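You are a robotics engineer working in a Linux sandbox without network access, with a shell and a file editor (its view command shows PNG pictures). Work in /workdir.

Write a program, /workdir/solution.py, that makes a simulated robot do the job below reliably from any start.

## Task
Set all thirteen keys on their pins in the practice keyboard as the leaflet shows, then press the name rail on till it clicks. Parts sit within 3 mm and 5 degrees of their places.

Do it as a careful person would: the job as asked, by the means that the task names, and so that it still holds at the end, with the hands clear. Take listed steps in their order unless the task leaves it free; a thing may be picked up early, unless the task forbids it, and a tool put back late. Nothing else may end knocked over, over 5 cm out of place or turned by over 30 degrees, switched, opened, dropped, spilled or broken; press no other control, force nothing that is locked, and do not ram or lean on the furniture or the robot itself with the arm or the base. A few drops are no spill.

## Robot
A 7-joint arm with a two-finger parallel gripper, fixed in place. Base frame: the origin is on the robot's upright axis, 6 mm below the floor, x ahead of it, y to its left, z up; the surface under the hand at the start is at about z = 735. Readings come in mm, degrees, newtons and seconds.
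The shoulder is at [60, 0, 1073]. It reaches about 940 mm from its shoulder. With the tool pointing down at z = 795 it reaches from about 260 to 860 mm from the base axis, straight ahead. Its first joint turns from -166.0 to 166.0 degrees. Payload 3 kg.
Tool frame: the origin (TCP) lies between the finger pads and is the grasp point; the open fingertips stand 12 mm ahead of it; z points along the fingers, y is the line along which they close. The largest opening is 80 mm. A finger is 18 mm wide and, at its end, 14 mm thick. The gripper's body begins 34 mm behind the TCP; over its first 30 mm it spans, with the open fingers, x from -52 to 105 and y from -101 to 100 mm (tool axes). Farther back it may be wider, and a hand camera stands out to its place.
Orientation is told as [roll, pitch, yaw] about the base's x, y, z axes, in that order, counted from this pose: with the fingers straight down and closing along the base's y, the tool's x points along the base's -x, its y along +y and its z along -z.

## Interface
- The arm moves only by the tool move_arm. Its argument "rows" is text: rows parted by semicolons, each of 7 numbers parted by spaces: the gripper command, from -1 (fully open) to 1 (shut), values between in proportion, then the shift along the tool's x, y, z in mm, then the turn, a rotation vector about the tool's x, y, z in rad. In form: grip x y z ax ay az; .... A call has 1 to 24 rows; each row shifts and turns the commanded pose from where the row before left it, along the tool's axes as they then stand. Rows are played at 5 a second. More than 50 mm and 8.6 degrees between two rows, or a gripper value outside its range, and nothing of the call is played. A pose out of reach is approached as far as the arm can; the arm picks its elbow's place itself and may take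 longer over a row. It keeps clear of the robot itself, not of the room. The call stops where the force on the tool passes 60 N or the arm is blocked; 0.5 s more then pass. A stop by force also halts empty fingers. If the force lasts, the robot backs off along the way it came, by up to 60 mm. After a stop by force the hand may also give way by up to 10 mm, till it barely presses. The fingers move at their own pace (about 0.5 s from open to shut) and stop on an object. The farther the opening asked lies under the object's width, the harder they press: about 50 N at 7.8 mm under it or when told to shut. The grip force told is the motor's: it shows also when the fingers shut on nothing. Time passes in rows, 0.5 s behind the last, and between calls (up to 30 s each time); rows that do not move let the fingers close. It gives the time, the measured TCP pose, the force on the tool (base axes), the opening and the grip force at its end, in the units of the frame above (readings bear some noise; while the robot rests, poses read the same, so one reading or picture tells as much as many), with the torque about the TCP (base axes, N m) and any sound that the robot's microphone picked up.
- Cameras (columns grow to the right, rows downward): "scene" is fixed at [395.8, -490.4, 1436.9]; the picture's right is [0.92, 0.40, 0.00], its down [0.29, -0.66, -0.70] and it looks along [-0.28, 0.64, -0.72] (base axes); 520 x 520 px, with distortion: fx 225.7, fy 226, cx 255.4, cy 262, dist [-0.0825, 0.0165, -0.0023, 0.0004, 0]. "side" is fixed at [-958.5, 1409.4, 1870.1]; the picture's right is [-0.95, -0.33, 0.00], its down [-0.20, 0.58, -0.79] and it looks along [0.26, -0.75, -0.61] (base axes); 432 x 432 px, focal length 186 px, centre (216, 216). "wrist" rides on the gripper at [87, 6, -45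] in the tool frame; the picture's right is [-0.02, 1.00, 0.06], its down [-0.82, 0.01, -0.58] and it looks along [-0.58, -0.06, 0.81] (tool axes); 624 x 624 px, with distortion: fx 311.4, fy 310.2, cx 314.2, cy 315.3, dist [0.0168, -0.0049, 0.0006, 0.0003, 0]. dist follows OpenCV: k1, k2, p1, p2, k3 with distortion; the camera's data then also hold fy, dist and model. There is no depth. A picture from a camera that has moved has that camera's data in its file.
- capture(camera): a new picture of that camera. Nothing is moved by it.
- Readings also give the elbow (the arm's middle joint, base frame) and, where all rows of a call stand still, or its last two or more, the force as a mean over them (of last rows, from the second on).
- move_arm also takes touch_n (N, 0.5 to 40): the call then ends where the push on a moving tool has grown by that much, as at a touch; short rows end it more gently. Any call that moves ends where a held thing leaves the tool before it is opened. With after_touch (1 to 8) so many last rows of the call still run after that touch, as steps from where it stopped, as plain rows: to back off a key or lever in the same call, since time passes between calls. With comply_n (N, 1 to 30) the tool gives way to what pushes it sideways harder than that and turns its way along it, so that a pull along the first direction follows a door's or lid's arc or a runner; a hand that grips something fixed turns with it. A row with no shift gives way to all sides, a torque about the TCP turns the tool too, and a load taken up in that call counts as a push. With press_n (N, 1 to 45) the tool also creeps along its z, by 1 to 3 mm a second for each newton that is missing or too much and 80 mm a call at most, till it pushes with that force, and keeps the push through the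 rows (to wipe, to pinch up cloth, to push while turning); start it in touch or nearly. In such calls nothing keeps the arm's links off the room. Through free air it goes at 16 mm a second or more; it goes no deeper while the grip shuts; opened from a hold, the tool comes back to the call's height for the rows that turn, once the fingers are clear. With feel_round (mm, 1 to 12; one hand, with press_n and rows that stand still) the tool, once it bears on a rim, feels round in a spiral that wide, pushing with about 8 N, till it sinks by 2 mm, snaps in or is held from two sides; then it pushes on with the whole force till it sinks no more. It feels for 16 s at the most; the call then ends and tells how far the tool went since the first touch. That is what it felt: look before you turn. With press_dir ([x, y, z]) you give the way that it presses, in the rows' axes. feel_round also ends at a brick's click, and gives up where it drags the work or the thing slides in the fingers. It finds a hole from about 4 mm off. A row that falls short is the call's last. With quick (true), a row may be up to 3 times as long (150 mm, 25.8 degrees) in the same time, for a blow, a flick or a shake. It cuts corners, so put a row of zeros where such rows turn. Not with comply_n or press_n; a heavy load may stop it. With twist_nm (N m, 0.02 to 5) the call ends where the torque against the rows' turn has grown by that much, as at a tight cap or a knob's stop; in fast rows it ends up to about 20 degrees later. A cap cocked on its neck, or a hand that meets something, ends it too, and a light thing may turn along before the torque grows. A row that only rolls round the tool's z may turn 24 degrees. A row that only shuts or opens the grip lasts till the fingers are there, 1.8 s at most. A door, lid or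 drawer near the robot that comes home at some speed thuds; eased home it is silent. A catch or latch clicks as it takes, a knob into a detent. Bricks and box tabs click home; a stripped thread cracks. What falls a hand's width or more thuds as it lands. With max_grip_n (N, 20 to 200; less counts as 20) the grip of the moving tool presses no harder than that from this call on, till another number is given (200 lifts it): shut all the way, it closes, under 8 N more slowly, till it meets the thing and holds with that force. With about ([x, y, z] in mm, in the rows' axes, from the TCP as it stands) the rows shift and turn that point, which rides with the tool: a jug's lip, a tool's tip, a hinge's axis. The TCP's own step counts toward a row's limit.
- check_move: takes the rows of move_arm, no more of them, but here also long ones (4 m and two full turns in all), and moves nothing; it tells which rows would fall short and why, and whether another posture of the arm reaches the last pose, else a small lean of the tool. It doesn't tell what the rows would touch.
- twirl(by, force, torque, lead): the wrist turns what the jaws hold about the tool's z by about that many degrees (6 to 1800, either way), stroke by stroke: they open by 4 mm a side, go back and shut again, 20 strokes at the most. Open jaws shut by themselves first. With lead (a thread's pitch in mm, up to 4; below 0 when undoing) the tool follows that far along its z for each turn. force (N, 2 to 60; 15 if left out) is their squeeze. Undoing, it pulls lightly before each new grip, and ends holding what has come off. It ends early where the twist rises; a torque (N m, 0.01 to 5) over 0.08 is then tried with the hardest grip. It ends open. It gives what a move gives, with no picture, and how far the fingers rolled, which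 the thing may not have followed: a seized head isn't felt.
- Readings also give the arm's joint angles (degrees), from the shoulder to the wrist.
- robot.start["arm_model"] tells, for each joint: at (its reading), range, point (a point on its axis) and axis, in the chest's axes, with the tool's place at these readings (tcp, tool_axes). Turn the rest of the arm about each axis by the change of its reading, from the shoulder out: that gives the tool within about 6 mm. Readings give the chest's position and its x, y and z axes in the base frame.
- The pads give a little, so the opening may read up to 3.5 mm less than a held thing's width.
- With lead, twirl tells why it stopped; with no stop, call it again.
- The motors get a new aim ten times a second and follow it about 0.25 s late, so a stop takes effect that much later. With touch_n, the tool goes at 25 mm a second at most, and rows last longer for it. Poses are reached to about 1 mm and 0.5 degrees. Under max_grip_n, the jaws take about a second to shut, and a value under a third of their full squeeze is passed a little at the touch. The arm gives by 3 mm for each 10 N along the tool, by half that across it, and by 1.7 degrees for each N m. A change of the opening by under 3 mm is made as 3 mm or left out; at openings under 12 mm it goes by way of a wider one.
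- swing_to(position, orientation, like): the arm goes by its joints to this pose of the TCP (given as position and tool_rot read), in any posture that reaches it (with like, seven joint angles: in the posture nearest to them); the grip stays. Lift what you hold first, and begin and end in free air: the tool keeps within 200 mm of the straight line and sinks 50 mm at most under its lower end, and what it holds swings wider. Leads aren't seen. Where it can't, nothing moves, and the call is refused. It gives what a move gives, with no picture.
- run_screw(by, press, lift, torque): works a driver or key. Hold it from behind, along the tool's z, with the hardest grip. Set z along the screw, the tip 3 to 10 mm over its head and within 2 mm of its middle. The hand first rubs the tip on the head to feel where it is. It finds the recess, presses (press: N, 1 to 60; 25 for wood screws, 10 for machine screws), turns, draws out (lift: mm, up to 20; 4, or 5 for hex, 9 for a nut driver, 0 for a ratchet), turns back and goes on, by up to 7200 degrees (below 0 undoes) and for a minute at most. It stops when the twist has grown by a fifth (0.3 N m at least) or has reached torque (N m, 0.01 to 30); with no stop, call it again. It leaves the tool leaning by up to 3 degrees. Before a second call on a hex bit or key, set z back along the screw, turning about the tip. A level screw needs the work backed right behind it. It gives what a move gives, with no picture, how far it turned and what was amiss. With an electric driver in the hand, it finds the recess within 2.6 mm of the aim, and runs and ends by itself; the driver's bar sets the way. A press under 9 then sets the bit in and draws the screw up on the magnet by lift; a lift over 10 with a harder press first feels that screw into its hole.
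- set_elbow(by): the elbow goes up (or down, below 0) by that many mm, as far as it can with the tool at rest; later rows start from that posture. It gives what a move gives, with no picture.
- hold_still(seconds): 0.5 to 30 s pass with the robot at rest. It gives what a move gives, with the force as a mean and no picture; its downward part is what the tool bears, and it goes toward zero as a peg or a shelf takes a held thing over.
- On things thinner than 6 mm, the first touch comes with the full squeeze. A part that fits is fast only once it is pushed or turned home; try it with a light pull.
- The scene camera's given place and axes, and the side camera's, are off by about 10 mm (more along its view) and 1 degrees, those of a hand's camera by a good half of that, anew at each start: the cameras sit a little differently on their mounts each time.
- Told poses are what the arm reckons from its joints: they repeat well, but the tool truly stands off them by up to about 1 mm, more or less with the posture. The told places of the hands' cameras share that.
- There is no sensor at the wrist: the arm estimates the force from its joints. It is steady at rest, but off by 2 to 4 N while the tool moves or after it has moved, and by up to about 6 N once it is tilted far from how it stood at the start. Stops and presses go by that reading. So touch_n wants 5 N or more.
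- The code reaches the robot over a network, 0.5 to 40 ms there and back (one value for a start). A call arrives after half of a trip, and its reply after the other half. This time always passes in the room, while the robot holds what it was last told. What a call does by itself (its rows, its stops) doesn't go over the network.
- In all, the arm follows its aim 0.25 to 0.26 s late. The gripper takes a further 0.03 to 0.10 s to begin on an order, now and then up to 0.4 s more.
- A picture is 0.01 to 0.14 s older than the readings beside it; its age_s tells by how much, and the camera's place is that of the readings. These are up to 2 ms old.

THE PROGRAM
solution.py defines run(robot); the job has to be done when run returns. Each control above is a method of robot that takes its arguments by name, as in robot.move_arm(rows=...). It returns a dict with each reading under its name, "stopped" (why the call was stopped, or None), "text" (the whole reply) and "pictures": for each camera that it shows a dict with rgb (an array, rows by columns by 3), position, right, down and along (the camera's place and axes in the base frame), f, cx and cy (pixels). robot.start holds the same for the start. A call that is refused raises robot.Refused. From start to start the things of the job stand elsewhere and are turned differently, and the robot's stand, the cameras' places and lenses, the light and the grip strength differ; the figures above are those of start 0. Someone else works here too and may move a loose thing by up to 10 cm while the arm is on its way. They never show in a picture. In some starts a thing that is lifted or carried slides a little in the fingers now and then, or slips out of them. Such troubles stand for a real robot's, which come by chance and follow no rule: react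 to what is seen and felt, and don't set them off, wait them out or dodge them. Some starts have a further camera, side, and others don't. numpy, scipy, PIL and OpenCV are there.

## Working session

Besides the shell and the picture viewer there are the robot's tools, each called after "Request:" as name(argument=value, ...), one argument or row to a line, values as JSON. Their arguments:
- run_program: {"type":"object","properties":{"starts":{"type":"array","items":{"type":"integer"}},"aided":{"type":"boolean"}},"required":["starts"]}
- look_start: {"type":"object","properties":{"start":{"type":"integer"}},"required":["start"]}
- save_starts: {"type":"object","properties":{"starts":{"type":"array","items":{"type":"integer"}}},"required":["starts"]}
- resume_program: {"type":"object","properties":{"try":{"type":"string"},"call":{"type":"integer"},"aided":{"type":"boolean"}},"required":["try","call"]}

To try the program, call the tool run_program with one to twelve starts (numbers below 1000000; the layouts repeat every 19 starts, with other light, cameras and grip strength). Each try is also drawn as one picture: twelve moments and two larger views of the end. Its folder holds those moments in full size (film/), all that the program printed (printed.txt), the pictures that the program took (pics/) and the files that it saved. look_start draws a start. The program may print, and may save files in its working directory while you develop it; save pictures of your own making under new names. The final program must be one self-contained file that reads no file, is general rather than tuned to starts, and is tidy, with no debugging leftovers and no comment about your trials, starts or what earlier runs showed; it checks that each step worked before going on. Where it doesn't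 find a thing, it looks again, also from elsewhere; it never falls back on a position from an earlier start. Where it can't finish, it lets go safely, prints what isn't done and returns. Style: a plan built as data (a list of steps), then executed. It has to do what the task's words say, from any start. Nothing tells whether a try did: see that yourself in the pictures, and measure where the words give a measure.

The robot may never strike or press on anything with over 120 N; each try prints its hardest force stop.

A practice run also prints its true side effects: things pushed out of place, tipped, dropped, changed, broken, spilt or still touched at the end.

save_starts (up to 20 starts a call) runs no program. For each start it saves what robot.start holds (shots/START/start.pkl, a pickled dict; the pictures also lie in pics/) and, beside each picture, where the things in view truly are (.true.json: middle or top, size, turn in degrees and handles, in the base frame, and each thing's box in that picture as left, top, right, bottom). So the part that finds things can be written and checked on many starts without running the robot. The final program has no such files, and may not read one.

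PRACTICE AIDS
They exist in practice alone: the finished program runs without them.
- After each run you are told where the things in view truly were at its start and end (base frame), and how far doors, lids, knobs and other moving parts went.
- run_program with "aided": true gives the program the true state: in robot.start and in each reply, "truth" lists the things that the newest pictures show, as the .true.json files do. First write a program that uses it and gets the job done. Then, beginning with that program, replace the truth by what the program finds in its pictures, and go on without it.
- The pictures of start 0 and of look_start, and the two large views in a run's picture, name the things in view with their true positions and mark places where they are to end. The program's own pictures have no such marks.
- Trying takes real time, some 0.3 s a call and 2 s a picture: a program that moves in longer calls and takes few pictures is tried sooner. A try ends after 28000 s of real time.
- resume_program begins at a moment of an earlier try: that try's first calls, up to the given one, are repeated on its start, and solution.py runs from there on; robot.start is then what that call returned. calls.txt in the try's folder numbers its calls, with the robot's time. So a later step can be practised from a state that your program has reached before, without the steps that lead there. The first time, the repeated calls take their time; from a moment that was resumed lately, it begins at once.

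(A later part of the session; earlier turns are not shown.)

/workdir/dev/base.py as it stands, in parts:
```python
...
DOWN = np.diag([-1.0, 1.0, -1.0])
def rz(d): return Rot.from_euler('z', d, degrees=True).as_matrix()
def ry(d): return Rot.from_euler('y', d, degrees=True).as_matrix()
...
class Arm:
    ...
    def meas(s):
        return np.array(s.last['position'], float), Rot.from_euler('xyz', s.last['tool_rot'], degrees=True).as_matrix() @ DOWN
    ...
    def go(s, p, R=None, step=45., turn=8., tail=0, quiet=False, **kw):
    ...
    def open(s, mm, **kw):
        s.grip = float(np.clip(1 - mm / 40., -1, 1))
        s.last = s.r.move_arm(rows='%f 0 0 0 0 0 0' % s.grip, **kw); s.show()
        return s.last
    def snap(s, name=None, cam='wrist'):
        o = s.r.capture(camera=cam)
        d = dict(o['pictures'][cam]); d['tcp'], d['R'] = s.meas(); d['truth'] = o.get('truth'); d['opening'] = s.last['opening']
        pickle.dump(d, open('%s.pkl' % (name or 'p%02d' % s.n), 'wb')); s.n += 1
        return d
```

View /workdir/runs/002_start0/film.png

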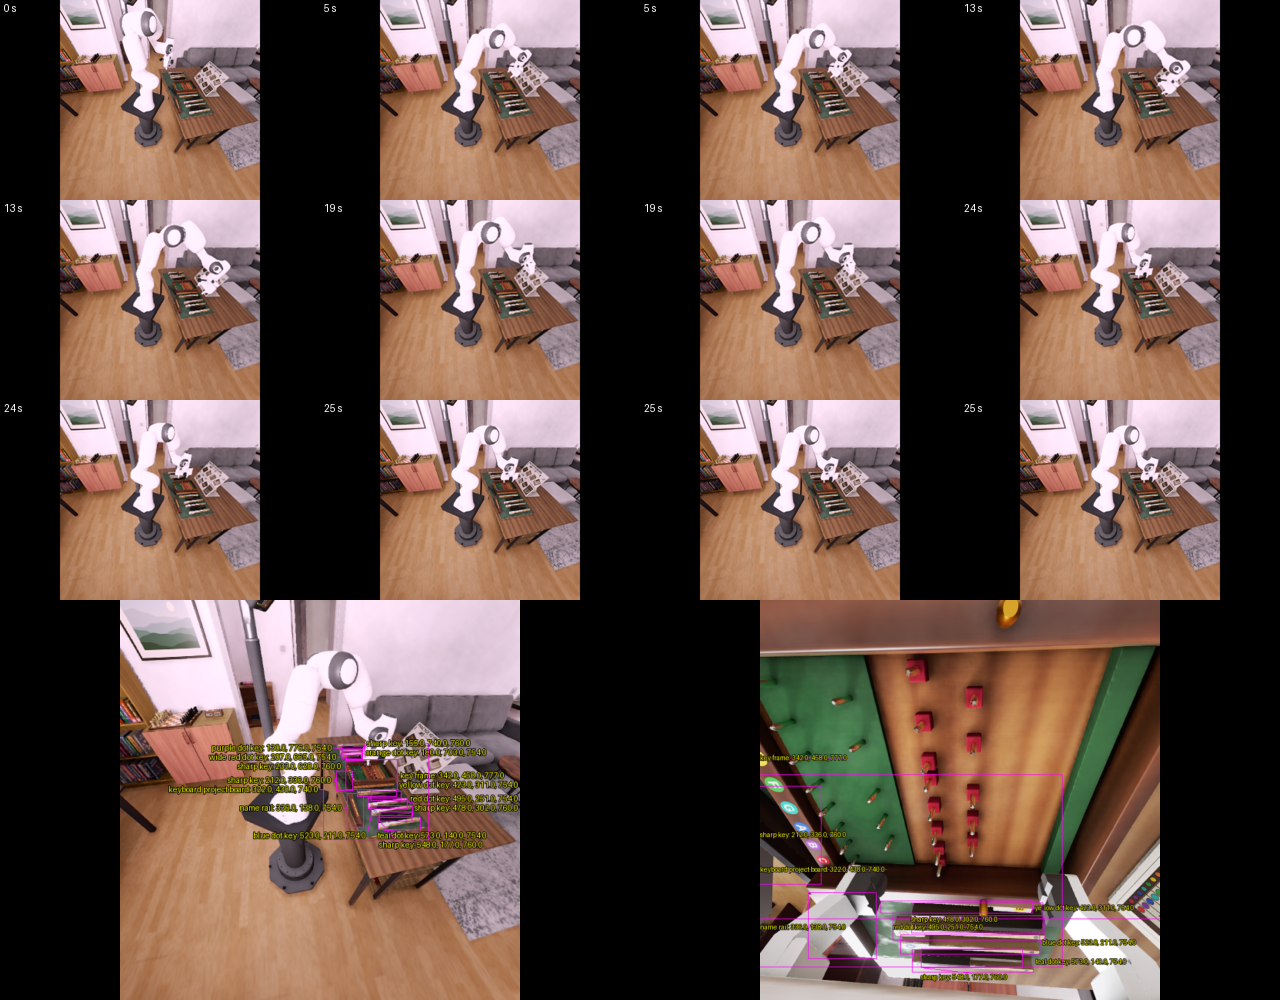

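```bash
cd /workdir; cat > dev/mont.py <<'E'
import sys,pickle,numpy as np,cv2
# mont.py out cols scale rot files...
out,cols,sc,rot=sys.argv[1],int(sys.argv[2]),float(sys.argv[3]),int(sys.argv[4])
ims=[]
for f in sys.argv[5:]:
    im=pickle.load(open(f,'rb'))['rgb'][:,:,::-1] if f.endswith('pkl') else cv2.imread(f)
    if rot: im=im[::-1,::-1]
    im=cv2.resize(np.ascontiguousarray(im),(int(624*sc),int(624*sc)),interpolation=cv2.INTER_CUBIC if sc>1 else cv2.INTER_AREA)
    lab='/'.join([p for p in f.split('/')[-3:] if p not in('pics','runs')])
    cv2.putText(im,lab,(3,14),0,0.45,(0,0,0),3);cv2.putText(im,lab,(3,14),0,0.45,(0,255,255),1)
    ims.append(im)
while len(ims)%cols: ims.append(ims[0]*0)
cv2.imwrite(out,np.vstack([np.hstack(ims[i:i+cols]) for i in range(0,len(ims),cols)]))
E
R=runs/002_start0; python3 dev/mont.py v1.png 2 1.6 1 $R/p08.pkl $R/p09.pkl;  python3 dev/mont.py v2.png 2 1.6 1 $R/p0{1,2,3,4}.pkl; python3 dev/mont.py v3.png 2 1.6 1 $R/p0{5,6}.pkl $R/p1{0,1}.pkl
```

```text
(no output)
```

View /workdir/v1.png

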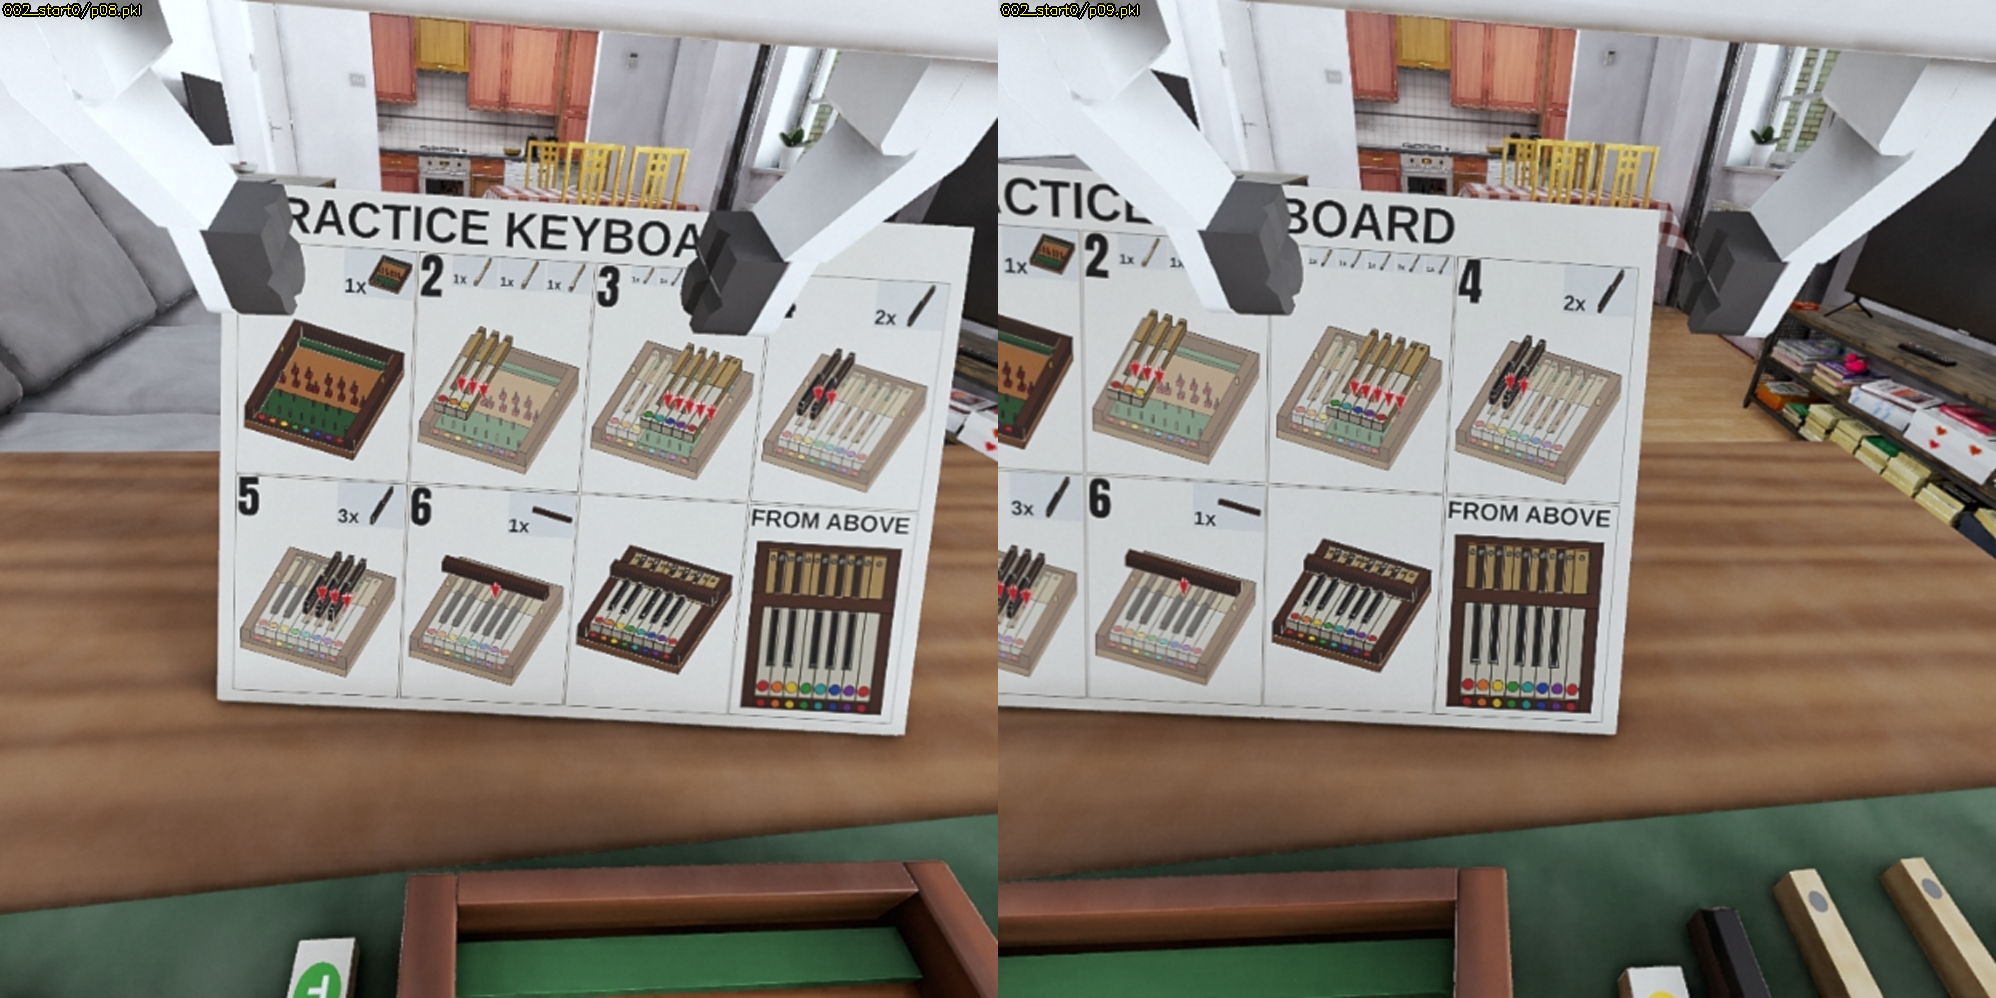

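View /workdir/v2.png

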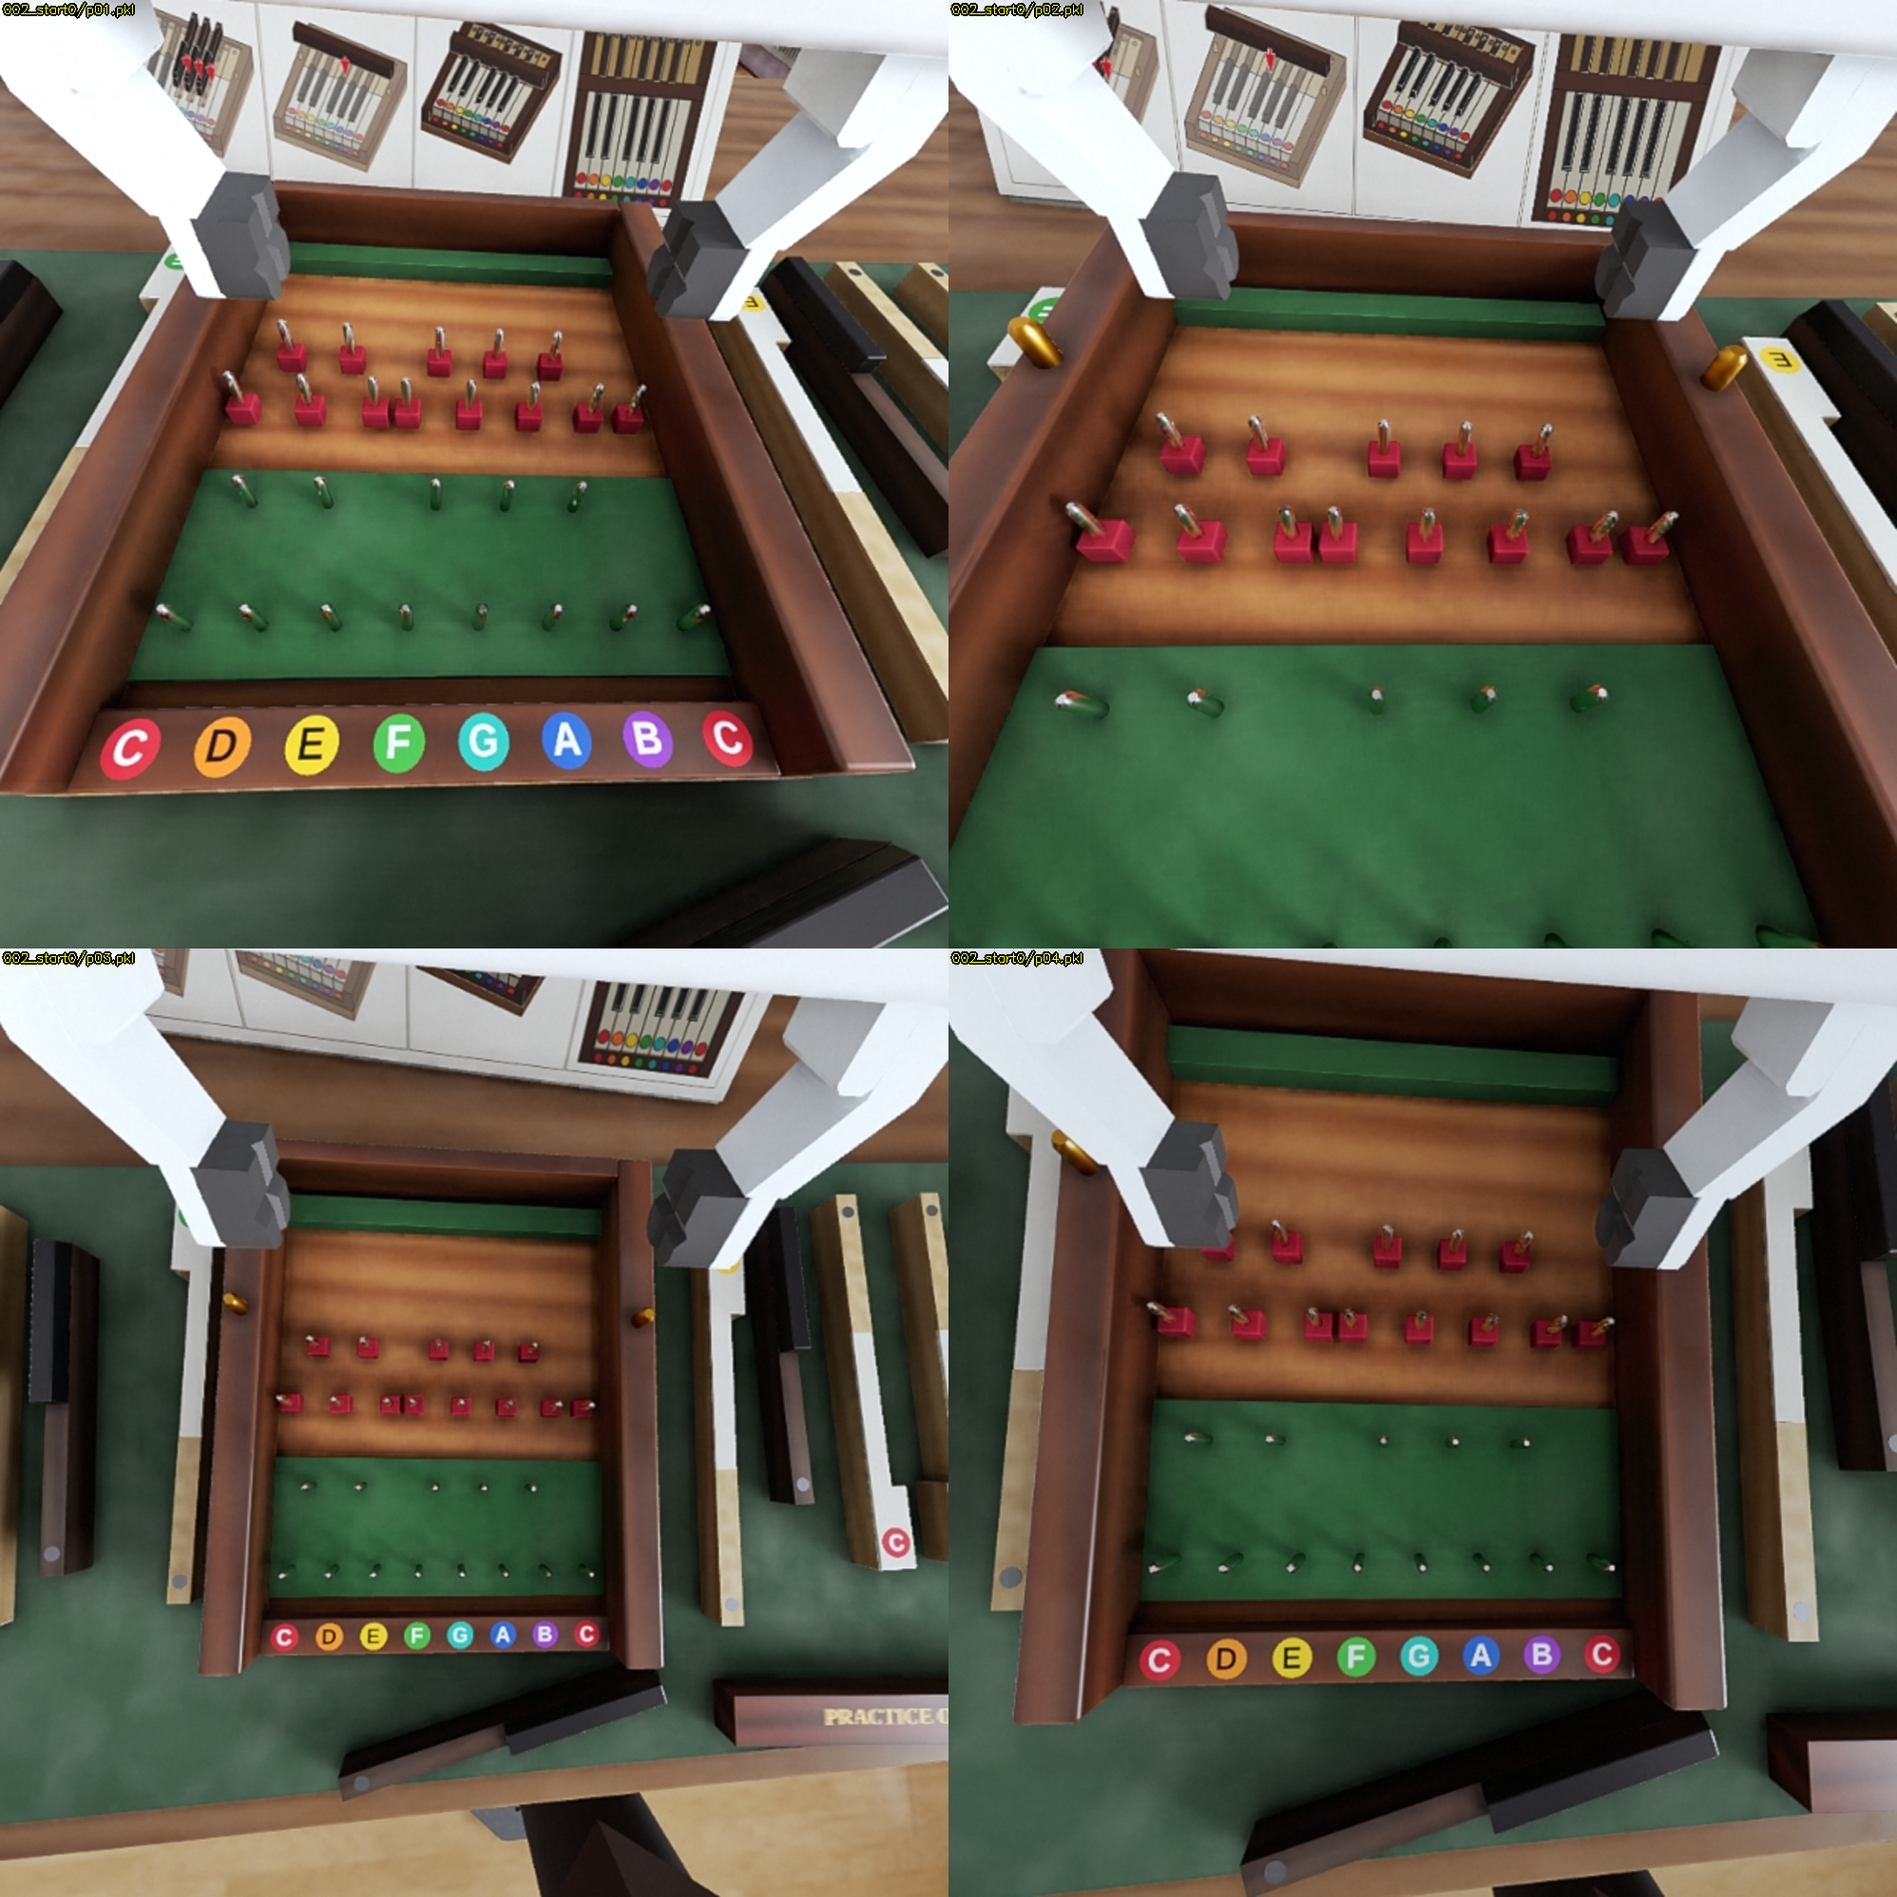

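View /workdir/v3.png

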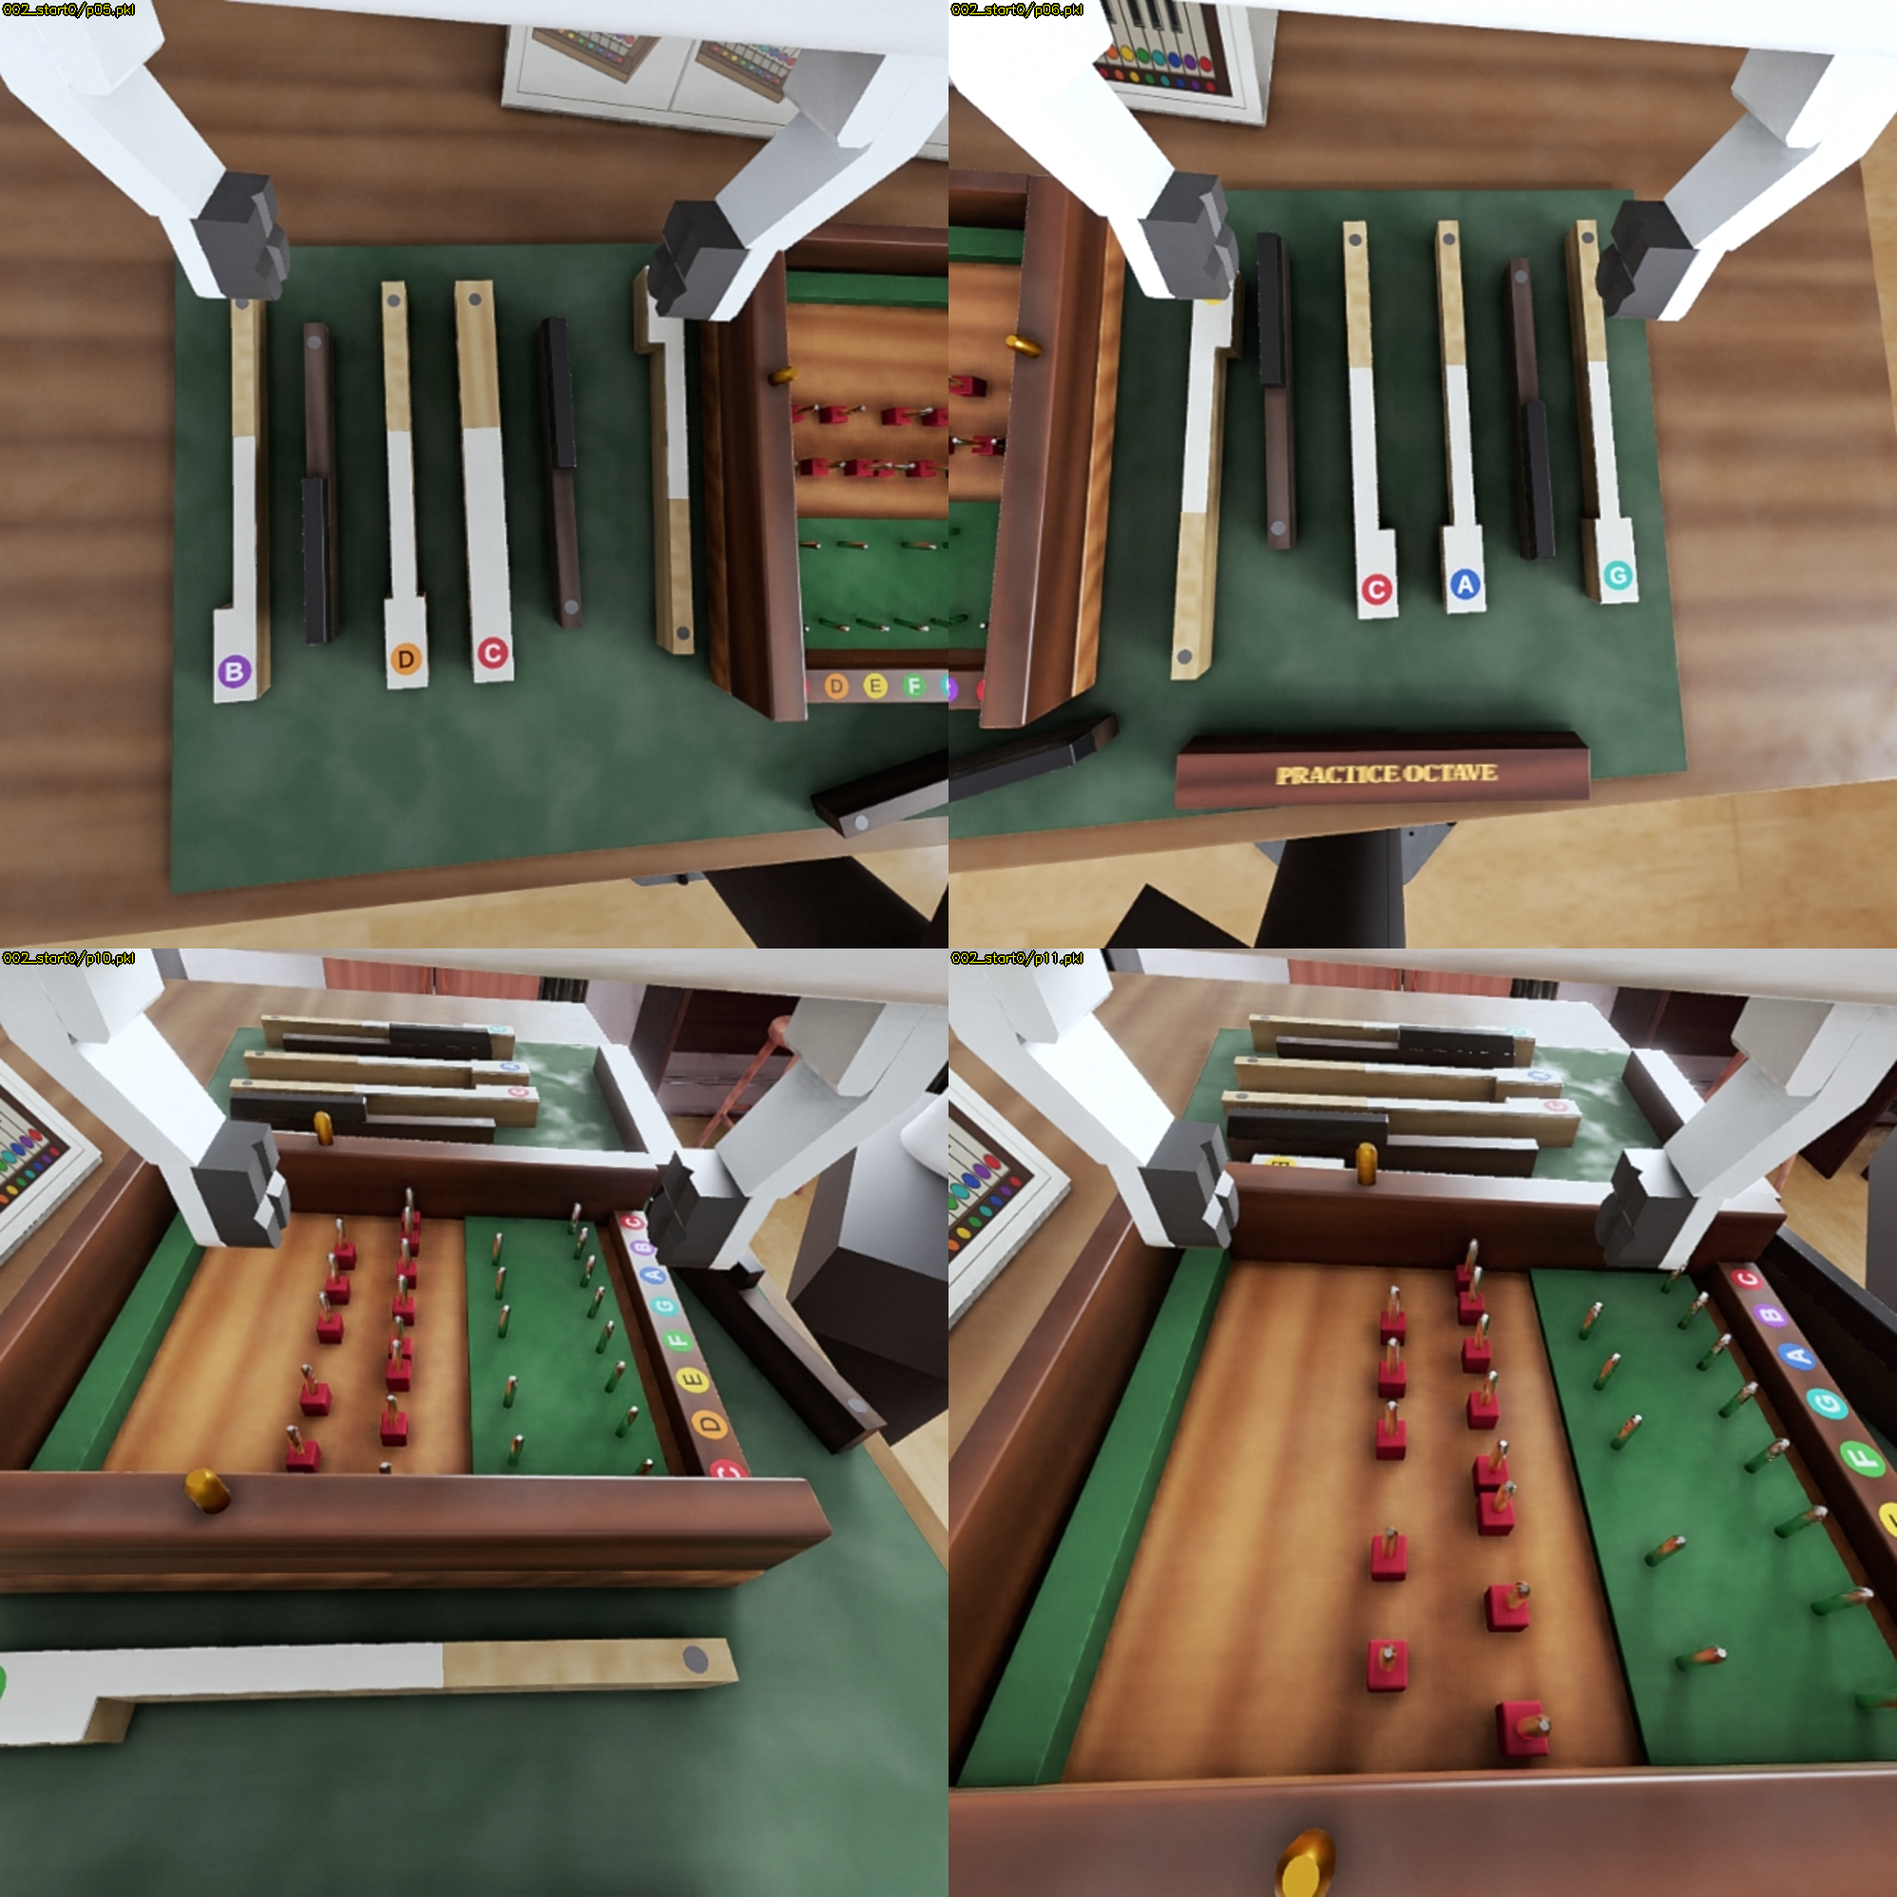

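```bash
cd /workdir; cat > dev/e2.py <<'E'
def run(robot):
    a = Arm(robot)
    T = robot.start['truth']
    F = [t for t in T if t['name'] == 'key frame'][0]
    c = np.array(F['centre']); c[2] = F['foot_top_z'][0]
    RF = rz(F['yaw'])
    w = robot.start['pictures']['wrist']
    pm, Rm = a.meas()
    camoff = Rm.T @ (w['position'] - pm)
    def cam_at(p, yaw=90, tilt=0):
        R = RF @ rz(yaw) @ ry(tilt) @ DOWN
        a.go(c + RF @ np.array(p, float) - R @ camoff, R, tail=2); a.snap()
    cam_at([0, -150, 300]); cam_at([0, -140, 180]); cam_at([0, -60, 240], 90, 30)
    cam_at([-120, -110, 190], 40); cam_at([-150, -30, 200], 0); cam_at([0, -140, 250], 90, 10)
    cam_at([120, -110, 190], 140); cam_at([150, -30, 200], 180)
    cam_at([254, -270, 200], 90)
    cam_at([254, -275, 100], 90); cam_at([330, -250, 90], 90)
    cam_at([472, -100, 200], 100)
    cam_at([490, -70, 80], 100)
    cam_at([530, -10, 70], 100)
    cam_at([440, -30, 90], 100)
    cam_at([472, 0, 200], 190)
    cam_at([460, 130, 80], 275)
    cam_at([520, 90, 70], 275)
    cam_at([420, 80, 90], 275)
    cam_at([400, 0, 250], 190)
    cam_at([0, -150, 300], 90)
    S = min([t for t in T if t['name'] == 'sharp key'], key=lambda t: (RF.T @ (np.array(t['centre']) - c))[1])
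    p = np.array(S['centre']); p[2] = S['foot_top_z'][1] - 4
    Rk = rz(S['yaw'] + 270)
    a.go(p + [0, 0, 100], Rk @ DOWN); a.open(0)
    d = Rk @ np.array([0, 1., 0]); d *= np.sign(d @ RF[:, 1])
    q = p + Rk @ np.array([30., 0, 0])
    a.go(q - 40 * d + [0, 0, 50]); a.go(q - 40 * d + [0, 0, 9]); a.go(q + 5 * d + [0, 0, 9], step=4); a.go(q + [0, 0, 100]); a.open(80)
    l = RF.T @ (p - c)
    cam_at([l[0], l[1] - 50, 150], 97)
    cam_at([l[0], l[1] - 60, 80], 97)
    cam_at([l[0] - 40, l[1] - 40, 75], 97)
    cam_at([l[0] + 40, l[1] - 40, 75], 97)
E
cat dev/base.py dev/e2.py > solution.py
```

```text
(no output)
```

Request:
run_program(
  starts=[4],
  aided=true,
)

```text
start 4: the program ran to its end; ended at 67 s after 57 calls; force stops 0; side effects: kb frame is still touched; picture: runs/003_start4/film.png
truly, at the start (base frame, mm): key frame middle [515.0, 127.0, 768.0], turned -92.0 degrees; red dot key middle [504.0, -128.0, 745.0], turned -92.0 degrees; orange dot key middle [524.0, 429.0, 745.0], turned -92.0 degrees; yellow dot key middle [486.0, -34.0, 745.0], turned 88.0 degrees; green dot key middle [524.0, 284.0, 745.0], turned -84.0 degrees; teal dot key middle [528.0, -346.0, 734.0], turned -172.0 degrees; blue dot key middle [503.0, -177.0, 745.0], turned -92.0 degrees; purple dot key middle [527.0, 519.0, 745.0], turned -92.0 degrees; wide red dot key middle [522.0, 382.0, 745.0], turned -92.0 degrees; sharp key middle [516.0, 337.0, 751.0], turned 81.0 degrees; sharp key middle [516.0, -70.0, 751.0], turned 82.0 degrees; sharp key middle [526.0, 474.0, 751.0], turned -92.0 degrees; sharp key middle [502.0, -220.0, 751.0], turned -92.0 degrees; sharp key middle [360.0, 304.0, 751.0], turned -175.0 degrees; name rail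 middle [314.0, -120.0, 745.0], turned 84.0 degrees; keyboard project board middle [479.0, 128.0, 730.0], turned -92.0 degrees
truly, at the end (base frame, mm): key frame middle [517.0, 113.0, 768.0], turned -89.0 degrees; red dot key middle [504.0, -128.0, 745.0], turned -92.0 degrees; orange dot key middle [524.0, 429.0, 745.0], turned -92.0 degrees; yellow dot key middle [486.0, -34.0, 745.0], turned 88.0 degrees; green dot key middle [524.0, 284.0, 745.0], turned -84.0 degrees; teal dot key middle [528.0, -346.0, 734.0], turned -172.0 degrees; blue dot key middle [503.0, -177.0, 745.0], turned -92.0 degrees; purple dot key middle [527.0, 519.0, 745.0], turned -92.0 degrees; wide red dot key middle [522.0, 382.0, 745.0], turned -92.0 degrees; sharp key middle [516.0, 337.0, 751.0], turned 81.0 degrees; sharp key middle [516.0, -70.0, 751.0], turned 82.0 degrees; sharp key middle [526.0, 474.0, 751.0], turned -92.0 degrees; sharp key middle [502.0, -220.0, 751.0], turned -92.0 degrees; sharp key middle [360.0, 304.0, 751.0], turned -175.0 degrees; name rail middle [314.0, -120.0, 745.0], turned 84.0 degrees; keyboard project board middle [479.0, 128.0, 730.0], turned -92.0 degrees
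0.1 ] F [-1.3, -1.1, 0.4] T [0.09, -0.42, 0.05] op 79.9 0.1 J [78.2, -55.8, -113.7, 124.5, -70.0, 53.7, -174.3] 
t44.3 [487.2, -189.4, 970.9] [0.0, 0.1, 98.1] err [ 0.7  0.5 31.4] [-0.1  -0.01  0.1 ] F [-1.6, -1.3, -1.1] T [0.33, -0.18, 0.04] op 79.9 0.1 J [58.0, -32.2, -80.3, 138.7, -40.2, 54.8, -92.7] 
t47.9 [450.6, 132.0, 1020.2] [0.2, -0.3, -2.0] err [ 1.4 -0.2 30.7] [ 0.19 -0.31  0.  ] F [-1.7, -0.4, 0.8] T [0.17, -0.35, 0.06] op 79.9 0.0 J [47.9, -22.7, -28.9, 147.7, -13.4, 52.9, 31.1] 
t51.3 [361.2, 304.2, 893.8] [-0.2, -0.2, 95.2] err [ 1.2  0.2 30.8] [ 0.22 -0.18  0.2 ] F [-1.1, -0.3, -0.2] T [0.13, -0.24, 0.21] op 79.9 0.0 J [75.6, -1.6, -30.6, 151.2, -1.7, 29.9, -48.7] 
t52.5 [361.3, 304.0, 893.8] [-0.2, -0.2, 95.2]  F [-1.1, -0.3, -0.1] T [0.13, -0.24, 0.21] op 0.0 40.9 J [75.6, -1.6, -30.6, 151.2, -1.6, 29.9, -48.7] 
t53.4 [318.6, 330.6, 843.9] [-0.1, 0.2, 95.0] err [ 1.1  0.2 30.9] [-0.19 -0.12  0.  ] F [-1.9, -0.5, 0.6] T [0.2, -0.41, 0.05] op 0.0 41.0 J [78.5, 6.7, -25.1, 152.5, 7.2, 21.6, -48.1] 
t54.1 [319.8, 330.3, 802.7] [0.0, 0.1, 95.0] err [ 2.3 -0.1 30.7] [-0.1  -0.01 -0.  ] F [-1.7, -0.4, -0.5] T [0.23, -0.3, 0.19] op 0.0 40.6 J [77.1, 15.2, -21.1, 150.9, 20.0, 15.8, -57.6] 
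t57.1 [364.9, 334.6, 802.7] [0.0, 0.1, 95.0] err [ 2.5  0.3 30.7] [-0.1  -0.01 -0.  ] F [-1.9, 0.1, -0.7] T [0.1, -0.42, 0.11] op 0.0 40.9 J [71.9, 18.4, -20.7, 145.0, 20.0, 18.8, -61.8] 
t58.3 [358.9, 334.1, 893.6] [-0.1, 0.1, 95.0] err [ 1.5  0.2 30.6] [-0.09 -0.11  0.  ] F [-1.0, -0.3, -1.3] T [0.09, -0.15, 0.01] op 0.0 40.8 J [77.2, 1.8, -28.8, 147.3, 1.3, 31.2, -47.7] 
t59.4 [359.0, 334.1, 893.6] [-0.1, 0.1, 95.0]  F [-1.1, -0.1, -1.2] T [0.07, -0.16, 0.02] op 79.6 0.0 J [77.1, 1.8, -28.7, 147.3, 1.4, 31.2, -47.8] 
t62.8 [395.7, 316.0, 869.9] [-0.2, -0.1, 5.0] err [ 2.1  0.  30.4] [-0.19 -0.12 -0.  ] F [-1.5, 0.0, 0.2] T [-0.06, -0.16, 0.08] op 79.6 0.1 J [81.4, 8.7, -36.6, 144.9, 10.4, 28.6, 31.0] 
t64.2 [385.6, 316.0, 800.0] [-0.2, -0.1, 5.0] err [ 2.  -0.3 30.5] [-0.19 -0.12 -0.  ] F [-1.9, -0.9, -0.4] T [0.36, -0.48, 0.13] op 79.6 0.1 J [74.5, 20.1, -25.7, 144.3, 26.0, 19.4, 20.5] 
t65.4 [406.9, 355.4, 794.4] [-0.2, -0.1, 5.0] err [ 2.  -0.2 29.9] [-0.19 -0.12 -0.  ] F [-3.1, -0.5, 0.7] T [0.24, -0.57, 0.11] op 79.6 0.1 J [75.0, 25.7, -25.4, 135.8, 27.6, 23.2, 21.0] 
t66.8 [402.9, 277.4, 795.4] [0.0, -0.2, 4.9] err [ 0.7  1.8 30.9] [ 0.02 -0.2  -0.1 ] F [-4.2, 6.5, -0.1] T [0.21, -0.16, -0.03] op 78.8 0.1 J [70.0, 19.7, -25.7, 146.3, 28.2, 17.7, 13.6]
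```

```bash
cd /workdir; R=runs/003_start4; cut -c1-220 $R/printed.txt | sed -n 9,22p; python3 dev/mont.py v1.png 3 1 1 $R/p{09,10,12,13,16,17}.pkl
```

```text
t21.3 [320.3, -117.2, 889.5] [0.0, -0.1, -2.1] err [-0.1  0.3  0. ] [-0.  -0.1 -0.1] F [-0.9, -0.6, -1.4] T [0.25, -0.24, 0.08] op 79.9 0.1 J [13.1, -33.1, -51.1, 173.7, -44.5, 37.3, 7.1] 
t22.7 [316.7, -117.9, 820.1] [0.0, -0.1, -2.2] err [ 1.2 -0.6 30.6] [-0.  -0.1 -0.2] F [-1.4, -0.9, 0.5] T [0.25, -0.29, 0.03] op 79.9 0.1 J [33.4, -8.6, -71.6, 173.7, -42.4, 12.1, 6.0] 
t24.9 [339.4, -193.9, 810.0] [0.0, 0.0, -2.1] err [ 1.6  0.2 30.5] [ 0.   0.  -0.1] F [-1.4, -0.3, -1.1] T [0.18, -0.2, 0.03] op 79.9 0.0 J [83.1, -9.2, -127.2, 164.1, -35.4, 12.6, -7.6] 
t26.9 [482.5, -326.5, 920.5] [0.0, -0.2, 8.1] err [ 1.   0.1 31. ] [ 0.03 -0.2   0.1 ] F [-1.0, -1.4, 0.1] T [0.21, -0.28, 0.09] op 79.9 0.1 J [80.3, -21.8, -117.6, 128.9, -28.1, 44.0, -26.1] 
t28.5 [512.4, -345.5, 800.3] [-0.1, -0.2, 8.1] err [ 1.6  0.2 30.8] [-0.07 -0.21  0.1 ] F [-0.7, 0.4, 0.2] T [-0.04, -0.22, 0.18] op 79.9 0.1 J [98.7, -40.3, -137.4, 119.5, -45.6, 37.7, -15.4] 
t29.9 [571.0, -387.6, 790.8] [-0.1, -0.2, 8.1] err [ 1.6  0.2 31.3] [-0.07 -0.21  0.1 ] F [-1.1, -0.7, -1.5] T [0.21, -0.05, 0.18] op 79.9 0.0 J [105.1, -50.2, -138.9, 102.7, -45.5, 44.9, -18.2] 
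t31.5 [553.9, -297.0, 810.6] [-0.1, -0.2, 8.1] err [ 1.4  0.1 31.1] [-0.07 -0.21  0.1 ] F [-1.0, -0.6, 0.4] T [0.09, -0.28, 0.21] op 79.9 0.0 J [104.0, -40.5, -135.5, 118.3, -45.3, 39.6, -9.5] 
t34.9 [485.0, -262.5, 921.4] [-0.4, 0.0, 98.1] err [ 1.  -0.7 31.9] [ 0.06 -0.4   0.1 ] F [-1.2, -2.3, -0.2] T [0.45, -0.31, -0.01] op 79.9 0.0 J [67.1, -35.0, -98.3, 133.9, -46.8, 50.7, -97.4] 
t38.1 [546.1, -344.5, 801.0] [-0.1, 0.0, -177.0] err [ 1.1  0.1 31.5] [0.1  0.01 0.  ] F [-1.1, -0.2, -0.1] T [-0.01, -0.29, 0.03] op 79.9 0.0 J [86.3, -61.7, -116.7, 111.0, -68.9, 57.3, -178.8] 
t39.5 [504.3, -402.7, 790.8] [-0.1, 0.0, -177.1] err [ 1.3  0.4 31.3] [ 0.1   0.01 -0.1 ] F [-2.6, -0.2, 0.6] T [0.16, -0.32, -0.01] op 79.9 0.0 J [80.7, -62.6, -118.0, 109.8, -69.4, 56.8, -185.7] 
t41.1 [497.7, -302.9, 811.0] [-0.1, 0.0, -177.1] err [ 1.2 -0.1 31.5] [ 0.1   0.01 -0.1 ] F [-1.3, -1.1, 0.4] T [0.09, -0.42, 0.05] op 79.9 0.1 J [78.2, -55.8, -113.7, 124.5, -70.0, 53.7, -174.3] 
t44.3 [487.2, -189.4, 970.9] [0.0, 0.1, 98.1] err [ 0.7  0.5 31.4] [-0.1  -0.01  0.1 ] F [-1.6, -1.3, -1.1] T [0.33, -0.18, 0.04] op 79.9 0.1 J [58.0, -32.2, -80.3, 138.7, -40.2, 54.8, -92.7] 
t47.9 [450.6, 132.0, 1020.2] [0.2, -0.3, -2.0] err [ 1.4 -0.2 30.7] [ 0.19 -0.31  0.  ] F [-1.7, -0.4, 0.8] T [0.17, -0.35, 0.06] op 79.9 0.0 J [47.9, -22.7, -28.9, 147.7, -13.4, 52.9, 31.1] 
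t51.3 [361.2, 304.2, 893.8] [-0.2, -0.2, 95.2] err [ 1.2  0.2 30.8] [ 0.22 -0.18  0.2 ] F [-1.1, -0.3, -0.2] T [0.13, -0.24, 0.21] op 79.9 0.0 J [75.6, -1.6, -30.6, 151.2, -1.7, 29.9, -48.7] 
```

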